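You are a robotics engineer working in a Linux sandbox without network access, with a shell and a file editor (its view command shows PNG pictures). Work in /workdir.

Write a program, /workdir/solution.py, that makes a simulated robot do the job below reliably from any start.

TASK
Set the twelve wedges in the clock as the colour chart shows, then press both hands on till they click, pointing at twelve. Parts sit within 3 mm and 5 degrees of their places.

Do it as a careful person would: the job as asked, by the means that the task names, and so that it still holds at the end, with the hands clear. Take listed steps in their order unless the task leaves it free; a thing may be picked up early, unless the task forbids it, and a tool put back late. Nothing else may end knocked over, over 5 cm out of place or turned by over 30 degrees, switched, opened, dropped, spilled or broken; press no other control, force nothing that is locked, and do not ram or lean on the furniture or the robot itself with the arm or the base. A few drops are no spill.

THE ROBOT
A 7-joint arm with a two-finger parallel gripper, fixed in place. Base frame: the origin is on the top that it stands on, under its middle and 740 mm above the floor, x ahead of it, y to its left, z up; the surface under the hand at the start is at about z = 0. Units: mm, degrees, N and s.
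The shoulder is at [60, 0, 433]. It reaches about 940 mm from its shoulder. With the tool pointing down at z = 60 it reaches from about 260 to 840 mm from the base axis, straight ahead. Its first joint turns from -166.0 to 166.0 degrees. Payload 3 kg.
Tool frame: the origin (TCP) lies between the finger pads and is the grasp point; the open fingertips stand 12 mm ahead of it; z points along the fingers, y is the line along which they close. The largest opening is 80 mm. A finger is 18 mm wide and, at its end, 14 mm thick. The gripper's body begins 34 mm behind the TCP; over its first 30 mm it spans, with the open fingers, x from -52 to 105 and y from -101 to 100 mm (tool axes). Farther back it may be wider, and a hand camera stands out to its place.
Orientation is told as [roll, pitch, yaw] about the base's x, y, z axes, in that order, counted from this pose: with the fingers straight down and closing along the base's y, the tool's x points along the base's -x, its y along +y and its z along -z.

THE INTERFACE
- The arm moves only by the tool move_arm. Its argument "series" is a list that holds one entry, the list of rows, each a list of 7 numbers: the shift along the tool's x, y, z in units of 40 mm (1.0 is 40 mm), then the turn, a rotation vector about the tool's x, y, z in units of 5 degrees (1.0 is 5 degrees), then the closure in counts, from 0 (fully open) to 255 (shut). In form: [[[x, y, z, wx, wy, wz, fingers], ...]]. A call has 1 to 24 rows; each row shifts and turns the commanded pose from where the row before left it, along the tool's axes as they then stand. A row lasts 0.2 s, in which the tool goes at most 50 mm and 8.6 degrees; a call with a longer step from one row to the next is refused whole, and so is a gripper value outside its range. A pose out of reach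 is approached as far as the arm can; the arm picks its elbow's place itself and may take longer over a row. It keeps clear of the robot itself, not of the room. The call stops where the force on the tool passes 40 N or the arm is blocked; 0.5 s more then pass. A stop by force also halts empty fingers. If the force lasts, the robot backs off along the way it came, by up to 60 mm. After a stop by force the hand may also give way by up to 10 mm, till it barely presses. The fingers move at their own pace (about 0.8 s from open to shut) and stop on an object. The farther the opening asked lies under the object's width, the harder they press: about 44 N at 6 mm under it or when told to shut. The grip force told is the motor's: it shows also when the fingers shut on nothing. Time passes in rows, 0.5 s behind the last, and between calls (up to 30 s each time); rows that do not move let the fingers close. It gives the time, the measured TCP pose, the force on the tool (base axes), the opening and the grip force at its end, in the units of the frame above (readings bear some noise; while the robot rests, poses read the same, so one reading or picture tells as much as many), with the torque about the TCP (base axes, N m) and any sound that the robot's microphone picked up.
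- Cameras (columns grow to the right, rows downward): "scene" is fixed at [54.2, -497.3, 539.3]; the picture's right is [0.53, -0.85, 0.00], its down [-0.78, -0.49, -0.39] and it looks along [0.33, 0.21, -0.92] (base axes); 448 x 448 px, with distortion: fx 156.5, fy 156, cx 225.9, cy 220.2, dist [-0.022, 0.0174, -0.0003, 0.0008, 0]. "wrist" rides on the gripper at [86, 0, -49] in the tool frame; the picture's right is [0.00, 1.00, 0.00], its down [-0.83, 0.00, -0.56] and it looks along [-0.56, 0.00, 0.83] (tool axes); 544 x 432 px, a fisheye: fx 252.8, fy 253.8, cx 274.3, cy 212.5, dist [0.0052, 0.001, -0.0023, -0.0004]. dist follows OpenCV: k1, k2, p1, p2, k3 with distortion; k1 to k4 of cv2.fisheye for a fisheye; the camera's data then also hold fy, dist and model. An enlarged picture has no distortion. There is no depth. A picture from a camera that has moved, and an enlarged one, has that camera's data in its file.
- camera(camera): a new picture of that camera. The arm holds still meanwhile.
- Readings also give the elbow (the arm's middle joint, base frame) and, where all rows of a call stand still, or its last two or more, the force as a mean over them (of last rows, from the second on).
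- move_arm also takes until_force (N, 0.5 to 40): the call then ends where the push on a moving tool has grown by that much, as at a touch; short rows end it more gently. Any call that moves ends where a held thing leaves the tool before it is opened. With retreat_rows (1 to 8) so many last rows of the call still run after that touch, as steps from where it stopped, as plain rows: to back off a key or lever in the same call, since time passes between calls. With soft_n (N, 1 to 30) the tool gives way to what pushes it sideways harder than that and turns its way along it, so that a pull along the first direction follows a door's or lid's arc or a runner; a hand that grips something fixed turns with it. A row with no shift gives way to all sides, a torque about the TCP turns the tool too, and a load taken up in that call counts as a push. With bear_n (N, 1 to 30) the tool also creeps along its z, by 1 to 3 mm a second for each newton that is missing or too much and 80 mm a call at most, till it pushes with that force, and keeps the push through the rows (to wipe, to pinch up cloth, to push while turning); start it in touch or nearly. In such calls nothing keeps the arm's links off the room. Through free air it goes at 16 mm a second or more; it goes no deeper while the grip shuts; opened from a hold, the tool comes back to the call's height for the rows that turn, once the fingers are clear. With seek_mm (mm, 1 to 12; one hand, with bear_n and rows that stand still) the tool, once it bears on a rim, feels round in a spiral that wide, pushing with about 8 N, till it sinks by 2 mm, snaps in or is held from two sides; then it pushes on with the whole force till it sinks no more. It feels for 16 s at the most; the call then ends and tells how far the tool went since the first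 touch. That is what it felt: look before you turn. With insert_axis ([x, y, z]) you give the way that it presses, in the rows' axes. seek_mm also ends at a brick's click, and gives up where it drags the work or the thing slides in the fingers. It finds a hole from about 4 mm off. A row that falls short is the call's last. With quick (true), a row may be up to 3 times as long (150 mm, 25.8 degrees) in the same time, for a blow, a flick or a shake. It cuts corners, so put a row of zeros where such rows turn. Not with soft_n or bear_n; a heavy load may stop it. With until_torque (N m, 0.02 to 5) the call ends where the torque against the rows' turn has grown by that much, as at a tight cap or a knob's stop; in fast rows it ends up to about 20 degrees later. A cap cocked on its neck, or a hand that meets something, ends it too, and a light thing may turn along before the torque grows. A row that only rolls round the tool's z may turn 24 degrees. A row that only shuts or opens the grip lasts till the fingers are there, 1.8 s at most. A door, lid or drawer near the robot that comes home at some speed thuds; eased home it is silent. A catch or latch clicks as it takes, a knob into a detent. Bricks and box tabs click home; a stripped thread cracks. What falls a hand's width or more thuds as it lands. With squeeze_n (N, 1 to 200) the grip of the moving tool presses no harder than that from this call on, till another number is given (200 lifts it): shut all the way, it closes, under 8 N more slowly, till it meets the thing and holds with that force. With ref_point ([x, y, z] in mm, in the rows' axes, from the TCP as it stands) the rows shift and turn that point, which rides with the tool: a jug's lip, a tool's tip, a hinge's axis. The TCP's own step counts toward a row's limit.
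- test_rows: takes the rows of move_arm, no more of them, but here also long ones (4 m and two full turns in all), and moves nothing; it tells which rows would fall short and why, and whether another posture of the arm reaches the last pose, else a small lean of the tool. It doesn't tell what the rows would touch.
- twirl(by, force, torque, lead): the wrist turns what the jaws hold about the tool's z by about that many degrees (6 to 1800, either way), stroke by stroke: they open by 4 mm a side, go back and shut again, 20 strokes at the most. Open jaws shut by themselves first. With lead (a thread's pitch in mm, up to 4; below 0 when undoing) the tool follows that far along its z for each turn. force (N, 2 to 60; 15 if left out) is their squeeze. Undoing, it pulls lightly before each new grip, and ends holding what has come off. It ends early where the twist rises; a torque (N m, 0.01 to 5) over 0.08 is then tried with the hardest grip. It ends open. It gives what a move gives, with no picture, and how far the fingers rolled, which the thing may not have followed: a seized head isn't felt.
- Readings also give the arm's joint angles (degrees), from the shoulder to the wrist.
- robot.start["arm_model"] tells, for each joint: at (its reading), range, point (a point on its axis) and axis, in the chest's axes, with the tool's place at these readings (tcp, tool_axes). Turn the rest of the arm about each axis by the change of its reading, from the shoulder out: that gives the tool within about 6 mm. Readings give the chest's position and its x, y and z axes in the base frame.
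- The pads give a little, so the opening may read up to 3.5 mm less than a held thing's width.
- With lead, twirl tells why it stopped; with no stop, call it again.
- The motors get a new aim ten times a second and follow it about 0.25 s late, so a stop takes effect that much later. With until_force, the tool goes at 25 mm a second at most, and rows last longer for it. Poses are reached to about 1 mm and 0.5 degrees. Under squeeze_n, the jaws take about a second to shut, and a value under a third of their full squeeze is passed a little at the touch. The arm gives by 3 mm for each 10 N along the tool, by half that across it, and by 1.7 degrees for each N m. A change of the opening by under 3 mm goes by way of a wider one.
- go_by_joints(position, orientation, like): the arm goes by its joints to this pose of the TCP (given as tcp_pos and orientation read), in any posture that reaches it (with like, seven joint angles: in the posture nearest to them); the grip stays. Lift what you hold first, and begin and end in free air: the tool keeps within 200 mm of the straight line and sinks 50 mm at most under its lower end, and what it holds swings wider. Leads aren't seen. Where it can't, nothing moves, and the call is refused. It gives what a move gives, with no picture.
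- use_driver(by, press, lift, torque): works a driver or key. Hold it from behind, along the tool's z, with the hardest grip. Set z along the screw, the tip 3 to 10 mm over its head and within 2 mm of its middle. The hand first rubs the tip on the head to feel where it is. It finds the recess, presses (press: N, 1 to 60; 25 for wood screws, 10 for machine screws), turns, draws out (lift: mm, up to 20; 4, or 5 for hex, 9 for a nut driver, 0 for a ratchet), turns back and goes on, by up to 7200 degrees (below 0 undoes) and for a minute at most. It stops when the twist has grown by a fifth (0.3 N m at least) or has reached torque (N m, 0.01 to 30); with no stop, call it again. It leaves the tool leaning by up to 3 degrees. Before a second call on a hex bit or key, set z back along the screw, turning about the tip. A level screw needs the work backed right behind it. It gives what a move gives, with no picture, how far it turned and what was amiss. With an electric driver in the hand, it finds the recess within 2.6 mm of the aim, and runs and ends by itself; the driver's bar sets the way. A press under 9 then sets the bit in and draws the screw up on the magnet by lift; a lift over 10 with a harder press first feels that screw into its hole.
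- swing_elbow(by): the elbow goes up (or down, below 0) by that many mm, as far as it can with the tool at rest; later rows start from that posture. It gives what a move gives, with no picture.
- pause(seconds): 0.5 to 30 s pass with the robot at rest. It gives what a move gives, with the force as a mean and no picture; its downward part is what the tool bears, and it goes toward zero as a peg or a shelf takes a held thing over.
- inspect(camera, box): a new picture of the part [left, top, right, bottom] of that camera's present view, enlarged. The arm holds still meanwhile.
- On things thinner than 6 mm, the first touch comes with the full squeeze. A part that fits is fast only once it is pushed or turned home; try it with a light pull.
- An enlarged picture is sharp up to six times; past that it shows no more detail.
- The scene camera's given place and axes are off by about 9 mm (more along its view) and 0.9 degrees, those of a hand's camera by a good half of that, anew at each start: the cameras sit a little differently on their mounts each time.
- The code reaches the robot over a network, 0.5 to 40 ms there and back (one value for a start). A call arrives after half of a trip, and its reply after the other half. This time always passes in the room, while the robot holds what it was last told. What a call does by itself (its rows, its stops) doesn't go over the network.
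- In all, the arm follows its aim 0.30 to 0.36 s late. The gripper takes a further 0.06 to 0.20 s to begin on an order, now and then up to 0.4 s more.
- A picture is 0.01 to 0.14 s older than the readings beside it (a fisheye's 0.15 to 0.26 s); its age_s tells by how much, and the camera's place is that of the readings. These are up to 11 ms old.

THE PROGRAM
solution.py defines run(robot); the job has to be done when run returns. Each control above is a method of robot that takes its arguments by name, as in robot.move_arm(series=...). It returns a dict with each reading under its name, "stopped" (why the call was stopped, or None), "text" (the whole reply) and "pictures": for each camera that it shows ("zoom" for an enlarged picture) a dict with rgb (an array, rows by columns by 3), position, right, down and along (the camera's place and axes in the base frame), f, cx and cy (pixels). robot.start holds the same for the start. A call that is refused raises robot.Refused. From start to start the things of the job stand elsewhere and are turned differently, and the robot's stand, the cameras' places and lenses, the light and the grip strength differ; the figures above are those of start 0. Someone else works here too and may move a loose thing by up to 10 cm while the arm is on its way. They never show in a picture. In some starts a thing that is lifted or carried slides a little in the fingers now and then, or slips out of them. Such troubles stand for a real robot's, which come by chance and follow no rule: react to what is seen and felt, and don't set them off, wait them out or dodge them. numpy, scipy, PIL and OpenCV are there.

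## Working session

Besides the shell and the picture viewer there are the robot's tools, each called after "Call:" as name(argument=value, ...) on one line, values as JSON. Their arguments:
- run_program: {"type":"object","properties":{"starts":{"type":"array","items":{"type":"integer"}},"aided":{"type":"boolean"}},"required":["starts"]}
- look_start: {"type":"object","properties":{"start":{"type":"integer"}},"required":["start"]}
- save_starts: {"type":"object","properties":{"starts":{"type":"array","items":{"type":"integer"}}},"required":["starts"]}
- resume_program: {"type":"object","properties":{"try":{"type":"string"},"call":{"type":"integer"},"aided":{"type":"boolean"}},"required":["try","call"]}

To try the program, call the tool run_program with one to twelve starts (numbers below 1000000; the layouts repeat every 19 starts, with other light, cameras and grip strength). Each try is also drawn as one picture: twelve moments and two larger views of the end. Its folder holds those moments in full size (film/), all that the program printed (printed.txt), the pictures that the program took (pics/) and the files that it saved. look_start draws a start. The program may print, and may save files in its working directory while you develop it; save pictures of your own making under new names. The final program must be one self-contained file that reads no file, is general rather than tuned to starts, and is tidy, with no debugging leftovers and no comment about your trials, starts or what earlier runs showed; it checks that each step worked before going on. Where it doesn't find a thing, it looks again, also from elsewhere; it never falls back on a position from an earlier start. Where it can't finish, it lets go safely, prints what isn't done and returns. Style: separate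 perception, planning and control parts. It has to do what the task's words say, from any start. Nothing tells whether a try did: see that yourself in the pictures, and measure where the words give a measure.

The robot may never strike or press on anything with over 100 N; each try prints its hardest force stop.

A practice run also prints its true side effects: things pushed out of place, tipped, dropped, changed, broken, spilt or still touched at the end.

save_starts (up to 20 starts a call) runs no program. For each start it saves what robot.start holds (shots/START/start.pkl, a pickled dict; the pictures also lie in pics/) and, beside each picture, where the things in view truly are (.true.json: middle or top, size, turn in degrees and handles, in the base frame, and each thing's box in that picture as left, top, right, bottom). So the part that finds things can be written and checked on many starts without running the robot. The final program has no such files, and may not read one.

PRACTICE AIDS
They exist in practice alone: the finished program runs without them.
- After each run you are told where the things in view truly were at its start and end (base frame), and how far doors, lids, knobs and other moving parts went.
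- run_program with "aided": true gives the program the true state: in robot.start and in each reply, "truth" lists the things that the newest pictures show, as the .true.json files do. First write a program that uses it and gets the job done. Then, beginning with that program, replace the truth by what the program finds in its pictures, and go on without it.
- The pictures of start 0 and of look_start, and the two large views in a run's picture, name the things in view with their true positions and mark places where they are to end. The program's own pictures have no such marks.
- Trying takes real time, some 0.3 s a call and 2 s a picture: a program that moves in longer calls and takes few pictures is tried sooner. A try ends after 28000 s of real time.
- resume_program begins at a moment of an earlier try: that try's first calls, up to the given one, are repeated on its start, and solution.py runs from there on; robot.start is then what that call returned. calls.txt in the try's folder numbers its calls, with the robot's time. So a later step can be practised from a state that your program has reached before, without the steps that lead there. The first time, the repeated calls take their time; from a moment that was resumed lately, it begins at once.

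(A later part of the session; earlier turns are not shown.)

```bash
cd /workdir && cat src/30_planning.py
```

```text
# ======================================================================================
# Planning
# ======================================================================================

class Kinematics:
    """The arm's joints, from the model that the robot gives. Works on many postures at once."""

    def __init__(self, start):
        model, chest = start["arm_model"], np.array(start["chest position"])
        self.rest, self.limits = np.array(model["at"]), np.array(model["range"])
        self.points, self.axes = np.array(model["point"]) + chest, unit(np.array(model["axis"]))
        self.tool = frame(Rotation.from_matrix(np.transpose(model["tool_axes"])).as_matrix(), model["tcp"] + chest)
        self.shoulder = self.points[0]

    def forward(self, postures):
        """The tool's poses, and each joint's point and axis."""
        chain, points, axes = np.tile(np.eye(4), (len(postures), 1, 1)), [], []
        for point, axis, angles in zip(self.points, self.axes, (postures - self.rest).T):
            points.append(chain[:, :3, :3] @ point + chain[:, :3, 3])
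            axes.append(chain[:, :3, :3] @ axis)
            joint = np.tile(np.eye(4), (len(postures), 1, 1))
            joint[:, :3, :3] = Rotation.from_rotvec(angles[:, None] * axis, degrees=True).as_matrix()
            joint[:, :3, 3] = point - joint[:, :3, :3] @ point
            chain = chain @ joint
        return chain @ self.tool, np.stack(points, axis=1), np.stack(axes, axis=1)

    def plain_postures(self, tools):
        wrist = tools[:, :3, 3] - 200 * tools[:, :3, 2] - self.shoulder
        bearing = np.degrees(np.arctan2(wrist[:, 1], wrist[:, 0]))
        heading = np.degrees(np.arctan2(-tools[:, 1, 0] - tools[:, 0, 1], tools[:, 1, 1] - tools[:, 0, 0]))
        postures = np.tile([0.0, 10, 0, 125, 0, 45, 0], (len(tools), 1))
        postures[:, 0], postures[:, 6] = bearing, (bearing - heading + 225) % 360 - 225
        return postures

    def solve(self, tools, seeds=None):
        """Postures with the elbow up that reach the poses; rows of NaN where none does."""
        tools = np.asarray(tools)
        postures = self.plain_postures(tools) if seeds is None else np.array(seeds, float)
        freedom, busy = np.array([1, 1, 0.15, 1, 0.6, 1, 1]), np.arange(len(tools))
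        for _ in range(60):
            reached, points, axes = self.forward(postures[busy])
            turns = Rotation.from_matrix(tools[busy, :3, :3] @ reached[:, :3, :3].transpose(0, 2, 1)).as_rotvec()
            errors = np.c_[tools[busy, :3, 3] - reached[:, :3, 3], 300 * turns]
            slopes = np.concatenate([np.cross(axes, reached[:, None, :3, 3] - points), 300 * axes], axis=2)
            slopes *= freedom[:, None]
            pulls = np.linalg.solve(slopes.transpose(0, 2, 1) @ slopes + 100 * np.eye(6), errors[..., None])
            steps = np.degrees(freedom * (slopes @ pulls)[..., 0])
            steps *= np.minimum(1, 15 / (np.abs(steps).max(axis=1, keepdims=True) + 1e-9))
            postures[busy] = np.clip(postures[busy] + steps, self.limits[:, 0] + 4, self.limits[:, 1] - 4)
            busy = busy[np.linalg.norm(errors, axis=1) > 0.5]
            if not len(busy):
                break
        postures[busy] = np.nan
        return postures

    def strain(self, postures):
        """A cost for postures near a joint's end, with a straight wrist or elbow, or with a twisted arm."""
        room = np.minimum(postures - self.limits[:, 0], self.limits[:, 1] - postures)
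        return (np.maximum(12 - room, 0).sum(axis=1) + 0.8 * np.maximum(15 - np.abs(postures[:, 5]), 0)
                + 0.6 * np.maximum(50 - postures[:, 3], 0) + 0.05 * np.abs(postures[:, [2, 4]]).sum(axis=1))


@lru_cache(maxsize=None)
def body_skin():
    return np.concatenate([solid.skin(5.0) for solid in GRIPPER_BODY])


@lru_cache(maxsize=None)
def finger_skin():
    return np.concatenate([solid.skin(2.5) for solid in finger_solids(1.0)])


@lru_cache(maxsize=None)
def part_skin(shape):
    return np.concatenate([solid.skin(4.0) for solid in shape.solids])


class Cloud:
    """Points on something that rides with the tool, gathered in small balls for quick tests."""
    BALL = 26.0

    def __init__(self, points, caution=0.0):
        self.points, self.caution = points, caution
        cells, owner = np.unique(np.floor(points / 30), axis=0, return_inverse=True)
        self.middles, self.owner = (cells + 0.5) * 30, owner.ravel()


@lru_cache(maxsize=None)
def gripper_clouds(gap):
    fingers = finger_skin().copy()
    fingers[:, 1] += np.sign(fingers[:, 1]) * (gap - 1) / 2
    return body_cloud(), Cloud(fingers)


@lru_cache(maxsize=None)
def body_cloud():
    return Cloud(body_skin(), caution=2.0)


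def hand_clouds(gap, shape=None, in_hand=None):
    """The gripper at that opening, with the part that it holds."""
    held = () if shape is None else (Cloud(apply(in_hand, part_skin(shape))),)
    return gripper_clouds(round(gap)) + held


class Obstacles:
    """Solids, each already grown by the margin to be kept from it."""

    def __init__(self, solids):
        self.solids = solids
        self.planes = np.concatenate([solid.planes for solid in solids])
        self.firsts = np.cumsum([0] + [len(solid.planes) for solid in solids[:-1]])

    def distances(self, points):
        return np.maximum.reduceat(self.planes[:, :3] @ points.T + self.planes[:, 3:], self.firsts, axis=0)

    def clearance(self, clouds, tools, enough=10.0, too_little=0.0):
        """The least room left round the clouds at any of the tool's poses, exact between the two bounds."""
        for tool, cloud in itertools.product(tools, clouds):
            near = self.distances(apply(tool, cloud.middles)) < enough + cloud.caution + cloud.BALL
            for index in np.flatnonzero(near.any(axis=1)):
                points = apply(tool, cloud.points[near[index][cloud.owner]])
                enough = min(enough, self.solids[index].distance(points).min() - cloud.caution)
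            if enough < too_little:
                break
        return enough


@dataclass
class Scene:
    """All that is known of the room."""
    table: np.ndarray = None
    chart: np.ndarray = None
    dial: np.ndarray = None
    boards: list = field(default_factory=list)
    clutter: list = field(default_factory=list)
    loose: list = field(default_factory=list)
    fitted: list = field(default_factory=list)

    def seat(self, part):
        if part.shape is WEDGE:
            return self.dial @ pocket_seat(part.hour)
        return self.dial @ frame(origin=(NUT_TOP if part.shape is HOUR_HAND else SLEEVE_TOP) * Z)

    def move_dial(self, dial):
        self.dial = dial
        for part in self.fitted:
            part.pose = dial @ part.on_dial

    def misfit(self, part):
        """How far (mm) and by how many degrees the part is from its seat."""
        error = inverse(self.seat(part)) @ upright_form(part.shape, part.pose)
        return np.linalg.norm(error[:3, 3]), np.linalg.norm(rotation_vector(error[:3, :3]))

    def forget(self, part):
        self.loose = [other for other in self.loose if other is not part]
        self.fitted = [other for other in self.fitted if other is not part]

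    def enter(self, part):
        """Files a part whose pose has just been measured as fitted or as loose."""
        self.forget(part)
        distance, degrees = self.misfit(part)
        if (part.hour or part.shape is not WEDGE) and distance < 2.5 and degrees < 4.5:
            part.on_dial = inverse(self.dial) @ part.pose
            self.fitted.append(part)
        else:
            self.loose.append(part)

    def large_solids(self):
        return self.chart_solids() + self.clutter

    def chart_solids(self):
        return [] if self.chart is None else [CHART_BODY.placed(self.chart)]

    def dial_solids(self):
        return [] if self.dial is None else [DIAL_BODY.placed(self.dial), DIAL_POST.placed(self.dial)]

    def part_solids(self, without=None):
        return [solid for part in self.loose + self.fitted if part is not without for solid in part.solids]

    def tall_solids(self):
        """What the arm's links could meet. Any far edge of the table may be a wall."""
        solids = [solid.grown(12) for solid in self.chart_solids()]
        solids.append(Solid([], np.array([[0, 0, 1, -1.5]])))
        if self.table is not None:
            edges = Solid.prism(self.table, -1, 1).planes
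            solids += [Solid([], -edge[None]).grown(35) for edge in edges if edge[3] < -480]
        return solids

    def obstacles(self, without=None):
        solids = self.tall_solids() + self.clutter + [solid.grown(3) for solid in STAND]
        solids += [solid.grown(1) for solid in self.boards + self.dial_solids() + self.part_solids(without)]
        return Obstacles(solids)

    def floor_at(self, point):
        on_board = any(board.distance(np.array([[*point[:2], 0]]))[0] < 0 for board in self.boards)
        return BOARD_HEIGHT if on_board else 0.0


@dataclass
class Grip:
    """Where the tool is in a part's frame, how wide the part is there, how poor a hold it is and how squarely it holds."""
    tool: np.ndarray
    width: float
    cost: float
    skew: float


def grips_about(middle, closing, width, cost, skew, setbacks):
    """Grips that close along one axis, come from every side of it, and stop their tips short of the middle."""
    start = Z if abs(closing[2]) < 0.5 else Y
    for side, angle, setback in itertools.product((1, -1), np.arange(0, 360, 7.5), setbacks):
        ahead = turn(closing, angle) @ start
        axes = np.c_[np.cross(side * closing, ahead), side * closing, ahead]
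        yield Grip(frame(axes, middle - (FINGERTIP + setback) * ahead), width, cost + 1.5 * (setback - setbacks[0]), skew)


@lru_cache(maxsize=None)
def grips_for(shape):
    """A hand is held by its hub; a wedge by its ends, else by its top and bottom or by its slanting sides."""
    if shape is not WEDGE:
        return [grip for angle in range(-75, 91, 15) for grip in
                grips_about(shape.middle, turn(Z, angle) @ Y, 2 * HUB_RADIUS, 0.1 * abs(angle), 1.0, (-3.3, -2, -0.5))]
    grips = list(grips_about(shape.middle, X, WEDGE_LENGTH, 0, 0.15, (-1, 1, 3, 5)))
    for along in (0, -7, 7):
        for grip in grips_about(along * X, Y, 0, 30 + 0.5 * abs(along), 2.0, (-1, 1, 3, 5)):
            pad = apply(grip.tool, [(x, 0, z) for x in (-9, 9) for z in np.linspace(-12, 12, 25)])
            farthest = pad[np.abs(pad[:, 2]) < WEDGE_HEIGHT / 2, 0].max(initial=along)
            grip.width = np.interp(farthest, WEDGE_FACE[:2, 0], (WEDGE_NARROW, WEDGE_WIDE))
            grips.append(grip)
    return grips + list(grips_about(shape.middle, Z, WEDGE_HEIGHT, 20, 0.15, (-3, 0, 4, 8)))


def pose_in_fingers(part, grip, tool):
    """Where a part ends up when the fingers shut on it: they centre and square it along their closing line."""
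    planned = inverse(grip.tool)
    pivot = frame(origin=apply(planned, part.shape.middle))
    error = twist_of(inverse(pivot) @ inverse(tool) @ part.pose @ grip.tool @ pivot)
    return pivot @ nudge(error * [1, 0, 1, 0, 1, 0]) @ inverse(pivot) @ planned


def lean_of(tool):
    """How far the tool leans from pointing straight down."""
    return angle_between(tool[:3, 2], -Z)


def line_of(tool, offset, spacing=10.0):
    count = int(np.linalg.norm(offset) / spacing) + 2
    return [shifted(tool, share * offset) for share in np.linspace(0, 1, count)]


@dataclass
class Pick:
    """The hand comes from `before` to `tool` with that opening, shuts, and takes the part away by `lift`."""
    grip: Grip
    tool: np.ndarray
    before: np.ndarray
    opening: float
    lift: np.ndarray
    cost: float


@dataclass
class Put:
    """The hand comes down from `above` to `tool`, lets go with that opening and goes back up."""
    tool: np.ndarray
    above: np.ndarray
    opening: float
    cost: float


class Planner:
    """Finds views, grips and paths that the arm can reach without touching anything."""
    APPROACH, LIFT, HOVER = 55.0, 65.0, 40.0

    def __init__(self, kinematics, scene):
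        self.kinematics, self.scene = kinematics, scene

    def postures(self, tools):
        """For each pose a posture whose links keep clear of the room (else NaN), and its cost."""
        postures = self.kinematics.solve(tools)
        postures[self.link_clearance(np.nan_to_num(postures)) < 0] = np.nan
        return postures, np.nan_to_num(self.kinematics.strain(postures), nan=np.inf)

    def link_clearance(self, postures):
        joints = self.kinematics.forward(postures)[1]
        links = np.stack([joints[:, a] + share * (joints[:, b] - joints[:, a])
                          for a, b in ((3, 4), (5, 6)) for share in np.linspace(0, 1, 5)], axis=1)
        distances = Obstacles(self.scene.tall_solids()).distances(links.reshape(-1, 3))
        return distances.min(axis=0).reshape(len(postures), -1).min(axis=1) - 62

    def follows(self, first, *later):
        """Whether the arm gets from its posture at the first pose to the later ones without a jump."""
        start = self.postures([first])[0]
        if np.isnan(start).any():
            return False
        ends = self.kinematics.solve(later, np.repeat(start, len(later), axis=0))
        return bool(np.abs(ends - start).max() < 50 and self.link_clearance(ends).min() > 0)

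    # ---- Views

    def views_of(self, target, distance, wishes, clouds, earlier=()):
        """For each wish (bearing from the robot's side, slant), a pose that shows the target from a new side."""
        bearing = np.degrees(np.arctan2(target[1], target[0] - self.kinematics.shoulder[0]))
        options = np.array(list(itertools.product(range(-165, 181, 15), (0, 12, 24, 34, 46), (1, 1.25, 1.6))))
        tools = []
        for heading, slant, farther in options:
            axes = turn(Z, bearing + heading) @ turn(Y, 34 - slant) @ DOWN
            tools.append(frame(axes, target - axes @ (LENS + LENS_AXIS * distance * farther)))
        strain = self.postures(tools)[1]
        rays = np.array([tool[:3, :3] @ LENS_AXIS for tool in tools])
        obstacles, chosen, used = self.scene.obstacles(), [], list(earlier)
        for heading, slant in wishes:
            wanted = turn(Z, bearing + heading) @ turn(Y, -slant) @ -Z
            costs = (strain + np.degrees(np.arccos(np.clip(rays @ wanted, -1, 1))) + 35 * (options[:, 2] - 1)
                     + 0.05 * np.abs(options[:, 0] - heading))
            for ray in used:
                costs = costs + 2 * np.maximum(32 - np.degrees(np.arccos(np.clip(rays @ ray, -1, 1))), 0)
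            for index in np.argsort(costs)[:np.isfinite(costs).sum()]:
                if self.sees(tools[index], target) and obstacles.clearance(clouds, [tools[index]], 30) > 25:
                    chosen.append(tools[index])
                    used.append(rays[index])
                    break
        return chosen

    def sees(self, tool, target):
        near = target + at_height(circle(22, 6), 8)
        return not any(solid.hides(apply(tool, LENS), near).any() for solid in STAND + self.scene.chart_solids())

    # ---- Grips

    def pick_with(self, part, grip):
        """The way to take the part with that grip, or None."""
        tool = part.pose @ grip.tool
        back, others = -self.APPROACH * tool[:3, 2], self.scene.obstacles(without=part)
        if others.clearance(hand_clouds(grip.width), [tool], 1) < 0:
            return None
        itself = Obstacles(part.solids)
        for slack in (10, 7, 4.5, 3):
            clouds = hand_clouds(grip.width + 2 * slack)
            room = min(others.clearance(clouds, line_of(tool, back), 4), itself.clearance(clouds, line_of(tool, back), 4))
            if room >= 0:
                break
        else:
            return None
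        clouds = hand_clouds(grip.width, part.shape, inverse(grip.tool))
        for lift in (self.LIFT * Z, self.LIFT * unit(unit(back) + Z), self.LIFT * unit(back + 10 * Z)):
            if (others.clearance(clouds, line_of(shifted(tool, 0.15 * lift), 0.85 * lift), 1) >= 0
                    and self.follows(shifted(tool, back), tool, shifted(tool, lift))):
                return Pick(grip, tool, shifted(tool, back), grip.width + 2 * slack, lift, 10 - slack + 4 - room)
        return None

    def put_at(self, part, goal, in_hand, width, leeway=0.0):
        """The way to set the held part down at the goal and let go, or None. The margins may shrink by `leeway`."""
        tool, others = goal @ inverse(in_hand), self.scene.obstacles(without=part)
        way = line_of(tool, self.HOVER * Z)
        lying = [solid.grown(0.5) for other in self.scene.loose if other is not part for solid in other.solids]
        if (others.clearance(hand_clouds(width), way, 1, -leeway) < -leeway
                or lying and Obstacles(lying).clearance(hand_clouds(width, part.shape, in_hand)[2:], way, 1) < 0):
            return None
        for slack in (4.5, 3, 2):
            least = -0.3 - leeway * (slack < 3)
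            room = others.clearance(hand_clouds(width + 2 * slack), way, 3, least)
            if room >= least:
                cost = 2 * (4.5 - slack) + 5 * (3 - room)
                return Put(tool, way[-1], width + 2 * slack, cost) if self.follows(way[-1], tool) else None
        return None

    def cheapest(self, part, options, tries=250):
        """The best of the (cost, grip, goal) options that can be carried out, as (pick, goal, cost), or None."""
        if not options:
            return None
        picks = self.postures([part.pose @ grip.tool for _, grip, _ in options])
        puts = self.postures([goal @ grip.tool for _, grip, goal in options])
        costs = np.array([cost for cost, _, _ in options]) + picks[1] + puts[1]
        costs += np.nan_to_num(0.02 * np.abs(picks[0] - puts[0]).max(axis=1))
        best, known = None, {}
        for index in np.argsort(costs)[:np.isfinite(costs).sum()]:
            _, grip, goal = options[index]
            if best and (costs[index] >= best[2] or tries < 0):
                break
            if id(grip) not in known:
                known[id(grip)] = self.pick_with(part, grip)
            pick = known[id(grip)]
            put = pick and self.put_at(part, goal, inverse(grip.tool), grip.width)
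            tries -= 1 if best else 0
            if put and (best is None or costs[index] + pick.cost + put.cost < best[2]):
                best = pick, goal, costs[index] + pick.cost + put.cost
        return best

    def usable_grips(self, part):
        return [grip for grip in grips_for(part.shape)
                if lean_of(part.pose @ grip.tool) < 68 and abs((part.pose @ grip.tool)[2, 1]) < 0.7]

    def plan_fitting(self, part):
        """A grip that takes the part straight from where it lies to its seat."""
        options = []
        for grip, symmetry in itertools.product(self.usable_grips(part), part.shape.symmetries):
            goal = self.scene.seat(part) @ symmetry
            lean = lean_of(goal @ grip.tool)
            if lean < 55 and abs((goal @ grip.tool)[2, 1]) < 0.1:
                options.append((grip.cost + 0.4 * lean + 0.1 * lean_of(part.pose @ grip.tool), grip, goal))
        return self.cheapest(part, options)

    def free_spots(self, part, near, count):
        """Level places, well clear of everything and within easy reach."""
        scene = self.scene
        grid = at_height(np.stack(np.meshgrid(np.arange(-100, 700, 20), np.arange(-700, 700, 20)), axis=-1), 10).reshape(-1, 3)
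        things = scene.dial_solids() + scene.part_solids(without=part) + scene.clutter
        things += [solid.grown(70) for solid in scene.chart_solids() + [PLATE.placed(frame(origin=-70 * Z))]]
        room = np.minimum(Obstacles(things).distances(grid).min(axis=0), -Solid.prism(scene.table, -999, 999).distance(grid) - 80)
        for board in scene.boards:
            room[np.abs(Solid.prism(board.corners[:, :2], -999, 999).distance(grid)) < 38] = 0
        reach = np.linalg.norm(grid - self.kinematics.shoulder * [1, 1, 0], axis=1)
        costs = (3 * np.maximum(85 - room, 0) + 0.1 * np.linalg.norm(grid - near, axis=1)
                 + 0.5 * np.maximum(np.abs(reach - 440) - 100, 0) + np.where(room < 45, np.inf, 0))
        spots = []
        while len(spots) < count and np.isfinite(costs.min()):
            spot = grid[costs.argmin()]
            spots.append(np.r_[spot[:2], scene.floor_at(spot)])
            costs[np.linalg.norm(grid - spot, axis=1) < 150] = np.inf
        return spots

    def restings(self, part, in_hand, spots):
        """(cost, pose) for ways to lay the held part on the spots, the nearer to flat the better."""
        ways = []
        for lean in np.arange(-60, 61, 7.5):
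            axes = turn(Y, lean) @ DOWN @ in_hand[:3, :3]
            tilt = angle_between(upright_form(part.shape, frame(axes))[:3, 2], Z)
            ways.append((0.2 * abs(lean) + (tilt if tilt < 35 else 50 + 0.5 * abs(tilt - 90)), axes))
        found = []
        for (cost, axes), (rank, spot) in itertools.product(sorted(ways, key=lambda way: way[0])[:7], enumerate(spots)):
            bearing = np.degrees(np.arctan2(spot[1], spot[0]))
            height = -(part.shape.corners @ axes[2]).min()
            found += [(cost + 5 * rank, frame(turn(Z, bearing + heading) @ axes, spot + height * Z)) for heading in (0, 90, -90, 150)]
        return found

    def plan_shifting(self, part):
        """A grip that takes the part to a free spot and lays it as flat as can be."""
        spots, picks = self.free_spots(part, part.middle, 2), []
        grips = self.usable_grips(part)
        strain = self.postures([part.pose @ grip.tool for grip in grips])[1] if grips else []
        covered = set()
        for grip in sorted((g for g, s in zip(grips, strain) if s < np.inf), key=lambda g: g.cost):
            if grip.tool[:3, :3].tobytes() not in covered and self.pick_with(part, grip):
                covered.add(grip.tool[:3, :3].tobytes())
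                picks.append(grip)
        options = [(grip.cost + 0.2 * lean_of(part.pose @ grip.tool) + cost, grip, goal)
                   for grip in picks for cost, goal in self.restings(part, inverse(grip.tool), spots)]
        return self.cheapest(part, sorted(options, key=lambda option: option[0])[:1500], tries=20)

    def plan_laying(self, part, in_hand, width, near):
        """The way to lay the held part down on a free spot, or None."""
        options = self.restings(part, in_hand, self.free_spots(part, near, 3))
        strain = self.postures([goal @ inverse(in_hand) for _, goal in options])[1] if options else []
        for cost, index in sorted((cost + s, index) for index, ((cost, _), s) in enumerate(zip(options, strain))):
            put = self.put_at(part, options[index][1], in_hand, width) if cost < np.inf else None
            if put:
                return put
        return None

    def is_cramped(self, part):
        """Whether the part's seat leaves no room for the usual grip from above."""
        seat = self.scene.seat(part)
        return not any(self.put_at(part, seat, inverse(grip.tool), grip.width) for grip in grips_for(part.shape)
                       if grip.cost < 4 and lean_of(seat @ grip.tool) < 16)

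    # ---- Paths

    def swing_is_clear(self, a, b, clouds, obstacles, room):
        """Whether the joints can turn evenly from a to b. Close to the ends, their own room will do."""
        ends = self.kinematics.forward(np.array([a, b]))[0]
        count = int(max(np.abs(b - a).max() / 4, np.linalg.norm(ends[1, :3, 3] - ends[0, :3, 3]) / 15)) + 3
        postures = a + np.linspace(0, 1, count)[:, None] * (b - a)
        tools = self.kinematics.forward(postures)[0]
        places = tools[:, :3, 3]
        chord = unit(places[-1] - places[0])
        if (np.linalg.norm(np.cross(places - places[0], chord), axis=1).max() > 150
                or places[:, 2].min() < min(places[0, 2], places[-1, 2]) - 30):
            return False
        links = self.link_clearance(postures)
        if links.min() < min(0, links[0], links[-1]):
            return False
        travelled = np.r_[0, np.cumsum(np.linalg.norm(np.diff(places, axis=0), axis=1) + np.abs(b - a).max() / count)]
        first, last = (obstacles.clearance(clouds, [tool], room) - 1 for tool in ends)
        needed = np.minimum(room, np.minimum(first + 0.15 * travelled, last + 0.15 * (travelled[-1] - travelled)))
        return all(obstacles.clearance(clouds, [tool], room) >= need for tool, need in zip(tools[1:-1], needed[1:-1]))

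    def path(self, start, tool, clouds):
        """(pose, posture) stations that lead from the start posture to the pose, or None."""
        goal = self.postures([tool])[0][0]
        if np.isnan(goal).any():
            return None
        obstacles, here = self.scene.obstacles(), self.kinematics.forward(start[None])[0][0]

        def raised(pose, posture, rise, inward):
            toward = unit((self.kinematics.shoulder - pose[:3, 3]) * [1, 1, 0])
            return self.kinematics.solve([shifted(pose, rise * Z + inward * toward)], [posture])[0]

        def tucked(posture):
            return np.array([posture[0] + posture[2] * np.cos(np.radians(posture[1])), -15, 0, 150, 0, 45, posture[6]])

        steps = ((40, 0), (90, 0), (60, 60), (60, -60), (150, 0), (130, 120))
        routes = [[]] + [[raised(blend(here, tool, 0.5), (start + goal) / 2, *step)] for step in steps]
        for step in steps:
            leave, arrive = raised(here, start, *step), raised(tool, goal, *step)
            routes += [[leave], [arrive], [leave, arrive]]
        for step in steps:
            leave, arrive = raised(here, start, *step), raised(tool, goal, *step)
            across = [tucked(start) + share * (tucked(goal) - tucked(start)) for share in (0, 0.33, 0.67, 1)]
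            routes += [[leave, (across[0] + across[3]) / 2, arrive], [leave, *across, arrive], across]
        for route in routes:
            stations = np.array([start, *route, goal])
            if np.isnan(stations).any():
                continue
            poses = self.kinematics.forward(stations)[0]
            if (obstacles.clearance(clouds, poses[1:-1], 12) >= 10
                    and all(self.swing_is_clear(a, b, clouds, obstacles, 15) for a, b in zip(stations, stations[1:]))):
                return list(zip([*poses[1:-1], tool], stations[1:]))
        return None
```

```bash
cd /workdir && sed -n 1,330p src/40_control.py
```

```text
# ======================================================================================
# Control
# ======================================================================================

PART_NAMES = [f"wedge {hour}" for hour in HOURS] + [HOUR_HAND.name, MINUTE_HAND.name]

# How high over its seat a part is when it begins to enter the pocket or to go over the post.
ENTRY_HEIGHTS = {WEDGE: DIAL_FACE - POCKET_FLOOR, HOUR_HAND: SLEEVE_TOP - NUT_TOP, MINUTE_HAND: PIN_TOP - SLEEVE_TOP}

# The way on which a part feels for its opening: across the fingers' closing line and along it.
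SWEEP = np.array([(0, 0), (0.6, 0), (1.2, 0)] + [(way * x, y) for way, y in ((-1, 0), (1, 0.6), (-1, -0.6), (1, -1.2), (-1, 1.2))
                                                 for x in np.arange(-1.8, 2.5, 0.6)])


class Stuck(Exception):
    """A step could not be carried out."""


class Slipped(Exception):
    """The held part has left the fingers."""


class Arm:
    """Moves the arm and the fingers, takes pictures, and keeps the latest readings."""

    def __init__(self, robot, camera):
        self.robot, self.camera = robot, camera
        self.lens = robot.start["pictures"]["wrist"]
        self.held_gap = None
        self.note(robot.start)
        self.aim, self.closure = self.tool, self.closure_for(self.gap)

    def note(self, reply):
        axes = Rotation.from_euler("xyz", reply["orientation"], degrees=True).as_matrix() @ DOWN
        self.tool, self.gap = frame(axes, reply["tcp_pos"]), reply["finger_gap"]
        self.posture, self.text = np.array(reply["joint angles"]), reply["text"]
        if self.held_gap is not None and self.gap < self.held_gap / 2:
            self.held_gap, self.aim = None, self.tool
            raise Slipped()

    @staticmethod
    def closure_for(gap):
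        return int(np.clip(round(255 * (1 - gap / WIDEST_GAP)), 0, 255))

    def rows_through(self, poses, stride):
        rows, last = [], self.aim
        for pose in poses:
            twist = twist_of(inverse(last) @ pose)
            count = int(max(np.linalg.norm(twist[:3]) / stride, np.degrees(np.linalg.norm(twist[3:])) / min(stride, 6))) + 1
            steps = [blend(last, pose, (i + 1) / count) for i in range(count)]
            for step in steps:
                twist, last = twist_of(inverse(last) @ step), step
                rows.append([*(twist[:3] / 40).tolist(), *(np.degrees(twist[3:]) / 5).tolist(), self.closure])
        return rows

    def glide(self, *poses, stride=25.0, touch=None):
        """Moves in straight lines through the poses. Returns whether it got there without being stopped."""
        rows, options = self.rows_through(poses, stride), {} if touch is None else {"until_force": touch}
        for first in range(0, len(rows), 24):
            reply = self.robot.move_arm(series=[rows[first:first + 24]], **options)
            self.note(reply)
            if reply["stopped"] or "out of reach" in reply["text"]:
                self.aim = self.tool
                return False
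        self.aim = poses[-1]
        return True

    def steer(self, *poses, **options):
        """Like glide, but makes up for the offset that is now read between the tool and its aim."""
        offset = inverse(self.tool) @ self.aim
        return self.glide(*(pose @ offset for pose in poses), **options)

    def bear(self, force, shift=np.zeros(3), rows=3, **options):
        """Pushes straight down with that force while it shifts sideways."""
        into_tool = self.tool[:3, :3].T
        row = [*(into_tool @ shift / 40 / rows).tolist(), 0, 0, 0, self.closure]
        self.note(self.robot.move_arm(series=[[row] * rows], bear_n=force, insert_axis=(into_tool @ -Z).tolist(), **options))
        self.aim = self.tool

    def can_glide(self, *poses):
        return "fall short" not in self.robot.test_rows(series=[self.rows_through(poses, 25.0)[:24]])["text"]

    def swing(self, tool, posture):
        """Goes to the pose by the joints. Returns whether it got there."""
        orientation = Rotation.from_matrix(tool[:3, :3] @ DOWN).as_euler("xyz", degrees=True)
        try:
            reply = self.robot.go_by_joints(position=tool[:3, 3].tolist(), orientation=orientation.tolist(), like=posture.tolist())
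        except self.robot.Refused:
            return False
        self.note(reply)
        arrived = not reply["stopped"] and np.linalg.norm(self.tool[:3, 3] - tool[:3, 3]) < 8
        self.aim = tool if arrived else self.tool
        return arrived

    def open(self, gap=WIDEST_GAP):
        self.held_gap = None
        if self.closure != self.closure_for(gap):
            self.closure = self.closure_for(gap)
            self.glide(self.aim)

    def shut(self, width):
        """Shuts the fingers. Returns whether they hold something of about that width."""
        self.closure = 255
        self.glide(self.aim)
        self.held_gap = self.gap if -5.5 < self.gap - width < 3.5 else None
        return self.held_gap is not None

    def look(self, half=None, lower=0):
        """A wrist picture from rest: the whole view, or so many pixels round a point below its middle, enlarged."""
        self.note(self.robot.pause(seconds=0.8))
        if half is None:
            picture = self.robot.camera(camera="wrist")["pictures"]["wrist"]
        else:
            x, y, half = int(self.lens["cx"]), int(self.lens["cy"]) + lower, int(half)
            picture = self.robot.inspect(camera="wrist", box=[x - half, y - half, x + half, y + half])["pictures"]["zoom"]
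        return View(picture, self.camera, robot_screens(self.tool, self.gap))

    def look_at(self, target, radius):
        distance = np.linalg.norm(apply(self.tool, LENS) - target)
        return self.look(half=min(self.lens["f"] * np.arctan(radius / distance), 150))

    def look_at_fingers(self):
        return self.look(half=125, lower=45)


class Job:
    """The job's steps: map the table, find the parts, fit them one by one, and check the result."""
    ROUNDS_PER_PART = 8

    def __init__(self, robot):
        self.camera = Camera()
        self.arm = Arm(robot, self.camera)
        self.scene = Scene()
        self.planner = Planner(Kinematics(robot.start), self.scene)
        self.chart_colours = None
        self.held, self.grip, self.in_hand = None, None, None
        self.clicked, self.rounds = set(), Counter()

    # ---- Getting about

    def clouds(self):
        return hand_clouds(self.arm.gap, self.held and self.held.shape, self.in_hand)

    def travel(self, tool):
        """Goes to the pose by a clear path. Returns whether it got there."""
        for _ in range(3):
            stations = self.planner.path(self.arm.posture, tool, self.clouds())
            if stations and all(self.arm.swing(*station) for station in stations):
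                return True
            if not self.back_off():
                break
        return False

    def back_off(self):
        """Draws the hand up and back into freer air. Returns whether it moved."""
        tool, obstacles = self.arm.tool, self.scene.obstacles()
        inward = unit((self.planner.kinematics.shoulder - tool[:3, 3]) * [1, 1, 0])
        ways = [70 * unit(way) for way in (Z, -tool[:3, 2], Z + inward, Z - inward) if tool[2, 3] < 400] + [70 * inward]
        ways.sort(key=lambda way: -round(obstacles.clearance(self.clouds(), [shifted(tool, way)], 30) / 10))
        return any(self.arm.can_glide(shifted(tool, way)) and self.arm.glide(shifted(tool, way), touch=8) for way in ways)

    # ---- Looking

    def views_of(self, target, radius, distance, wishes):
        tools = self.planner.views_of(target, distance, wishes, self.clouds())
        tools.sort(key=lambda tool: self.planner.postures([tool])[0][0, 6])
        if tools and self.arm.posture[6] > self.planner.postures(tools)[0][:, 6].mean():
            tools.reverse()
        return [self.arm.look_at(target, radius) for tool in tools if self.travel(tool)]

    def overview(self, bearings, lean=8):
        """Whole pictures from high above the table, at these bearings round the robot."""
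        views = []
        for bearing in sorted(bearings, reverse=bool(self.arm.posture[0] > np.mean(bearings))):
            above = turn(Z, bearing) @ (350 * X) + self.planner.kinematics.shoulder * [1, 1, 0] + 480 * Z
            if self.travel(frame(turn(Z, bearing) @ turn(Y, lean) @ DOWN, above)):
                views.append(self.arm.look())
        return views

    def map_table(self):
        """Finds the table, the chart and the dial, tunes the camera on the dial and reads the chart."""
        scene, views = self.scene, []
        x, y, z = self.arm.tool[:3, 3]
        inward = min(1, 390 / np.hypot(x, y))
        self.arm.glide(shifted(self.arm.tool, 25 * Z), frame(self.arm.tool[:3, :3], (x * inward, y * inward, max(z + 25, 340))))
        for bearings in ((-90, -45, 0, 45, 90), (-112, -68, -22, 22, 68, 112)):
            views += self.overview(bearings)
            balance_on_table(views, self.camera)
            scene.table = find_table(views)
            scene.chart = None if scene.table is None else find_chart(views, scene.table)
            scene.dial = None if scene.chart is None else find_dial(views, scene.chart_solids())
            if scene.dial is not None:
                break
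        else:
            raise Stuck("the chart and the dial were not both found")
        self.tune_camera()
        scene.table, scene.chart = find_table(views), fit_chart(views, scene.chart).pose
        self.chart_colours = read_chart(views, scene.chart)
        for wishes in ([(0, 34)], [(-40, 34), (40, 34)]):
            if self.chart_colours is None:
                views += self.views_of(apply(scene.chart, CHART_DIAL[:3, 3]), 160, 400, wishes)
                self.chart_colours = read_chart(views, scene.chart)
        if self.chart_colours is None:
            raise Stuck("the chart could not be read")
        return self.map_things(views)

    def tune_camera(self):
        scene, views = self.scene, []
        middle = apply(scene.dial, DIAL_FACE * Z)
        for turned in (0, 30):
            views += self.views_of(middle, 160, 400, [(turned, 0)])
            views += self.views_of(middle, 150, 240, [(turned - 80, 34), (turned, 34), (turned + 80, 34)])
            rough = find_dial(views, scene.chart_solids(), around=middle)
            fit = calibrate_on_dial(views, self.camera, scene.dial if rough is None else rough)
            if fit.score > 0.75 and len(views) > 2:
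                scene.dial = turned_to_twelve(views, fit.pose)
                return
            self.camera.mount, self.camera.lens = np.eye(4), np.zeros(3)
        raise Stuck("the dial could not be measured")

    def map_things(self, views):
        """Maps the boards and the clutter, and returns the spots where parts may lie."""
        scene = self.scene
        screens = scene.chart_solids() + scene.dial_solids()
        scene.boards = find_boards(views, scene.table, screens)
        scene.clutter, spots = find_clutter_and_spots(views, scene.table, screens)
        return spots

    def examine(self, target, radius=160, turned=0):
        """Looks at a place from three sides, and brings all that is known about it up to date."""
        scene = self.scene
        views = self.views_of(np.r_[target[:2], 20], radius, 300, [(turned - 70, 32), (turned + 70, 32), (turned, 0)])
        if len(views) < 2:
            return
        if not self.follow_dial(views):
            self.find_dial_again()
        large = scene.large_solids()
        for part in scene.loose + scene.fitted:
            screens = large + scene.part_solids(without=part) + [DIAL_BODY.placed(scene.dial).grown(-0.8)]
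            if sum(view.shows(apply(part.pose, part.shape.corners), screens=large).all() for view in views) >= 2:
                fit = fit_resting(views, part.shape, part.pose, scene.dial, screens)
                if fit.score > 0.65 and fit.count > 25:
                    part.pose, part.score = fit.pose, max(fit.score, part.score)
                    scene.enter(part)
                elif fit.count > 25:
                    scene.forget(part)
        scene.loose += find_parts(views, scene.dial, large, scene.loose + scene.fitted)
        self.sort_out()

    def follow_dial(self, views):
        """Measures the dial anew if the pictures show it. Returns False if it is not where it was."""
        scene = self.scene
        screens = scene.large_solids() + [solid for part in scene.loose for solid in part.solids]
        if self.held:
            screens += [solid.placed(self.arm.tool @ self.in_hand).grown(1) for solid in self.held.shape.solids]
        fit = fit_dial(views, scene.dial, scene.fitted, screens)
        if fit.score < 0.7 and fit.count > 20:
            fit = max(fit, fit_dial(views, scene.dial, scene.fitted, screens, (8, 6, 4, 2.5, 1.5, 1, 0.6)), key=lambda f: f.score)
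        if fit.score > 0.6 and fit.count > 20:
            scene.move_dial(frame(fit.pose[:3, :3], (*fit.pose[:2, 3], scene.dial[2, 3])))
        return fit.score > 0.6 or fit.count <= 20

    def find_dial_again(self):
        scene = self.scene
        for turned in (0, 40):
            middle = apply(scene.dial, DIAL_FACE * Z)
            views = self.views_of(middle, 260, 400, [(turned, 0), (turned + 90, 12)])
            rough = find_dial(views, scene.chart_solids(), around=middle) if views else None
            if rough is not None:
                fit = fit_dial(views, turned_to_twelve(views, rough), scene.fitted, (), (6, 4, 2.5, 1.5, 1, 0.6))
                if fit.score > 0.6:
                    return scene.move_dial(frame(fit.pose[:3, :3], (*fit.pose[:2, 3], scene.dial[2, 3])))
        raise Stuck("the dial was not found again")

    def sort_out(self):
        """Gives each loose wedge the hour that has its colour on the chart, and keeps the likeliest of each hand."""
        scene = self.scene
        taken = scene.fitted + ([self.held] if self.held else [])
        hours = [hour for hour in HOURS if all(part.hour != hour for part in taken)]
        wedges = [part for part in scene.loose if part.shape is WEDGE]
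        matches = dict(match_colours(wedges, [self.chart_colours[hour - 1] for hour in hours]))
        for index, wedge in enumerate(wedges):
            wedge.hour = hours[matches[index]] if index in matches else 0
        for part in sorted(scene.loose, key=lambda part: -part.score):
            if part.name in PART_NAMES and all(part.name != other.name for other in taken):
                taken.append(part)
                scene.enter(part)
            else:
                scene.forget(part)

    def all_found(self, least_score=0.0):
        known = self.scene.loose + self.scene.fitted + ([self.held] if self.held else [])
        return sum(part.score > least_score for part in known) == len(PART_NAMES)

    def visit(self, spots, turned=0):
        """Examines the spots that no known part accounts for, a group at a time, until all parts are found."""
        while not self.all_found(0.8):
            known = [part.middle[:2] for part in self.scene.loose + self.scene.fitted]
            spots = [spot for spot in spots if all(np.linalg.norm(spot[:2] - other) > 32 for other in known)]
            if not spots:
                return
            group = [spots[0]]
            for spot in sorted(spots[1:], key=lambda spot: np.linalg.norm(spot - spots[0])):
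                if cv2.minEnclosingCircle(np.float32(group + [spot])[:, :2].copy())[1] < 100:
                    group.append(spot)
            middle, radius = cv2.minEnclosingCircle(np.float32(group)[:, :2].copy())
            self.examine(np.array(middle), max(radius + 60, 110), turned)
            spots = [spot for spot in spots if not any(spot is member for member in group)]

    def search(self, spots=()):
        """Looks for the parts that are not known: at the spots given, then all over the table."""
        self.visit(list(spots))
        for turned, bearings in ((35, (-90, -45, 0, 45, 90)), (-35, (-112, -68, -22, 22, 68, 112))):
            if self.all_found():
                return
            views = self.overview(bearings, lean=12)
            chart = find_chart(views, self.scene.table)
            self.scene.chart = self.scene.chart if chart is None else chart
            if not self.follow_dial(views):
                self.find_dial_again()
            self.visit(self.map_things(views) + [apply(self.scene.dial, 14 * Z + offset) for offset in (60 * X, -60 * X)], turned)

    def look_for_lost(self, place):
        self.examine(place, 190)
        if not self.all_found():
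            self.examine(place, 260, turned=35)
        self.search()

    # ---- Handling
```

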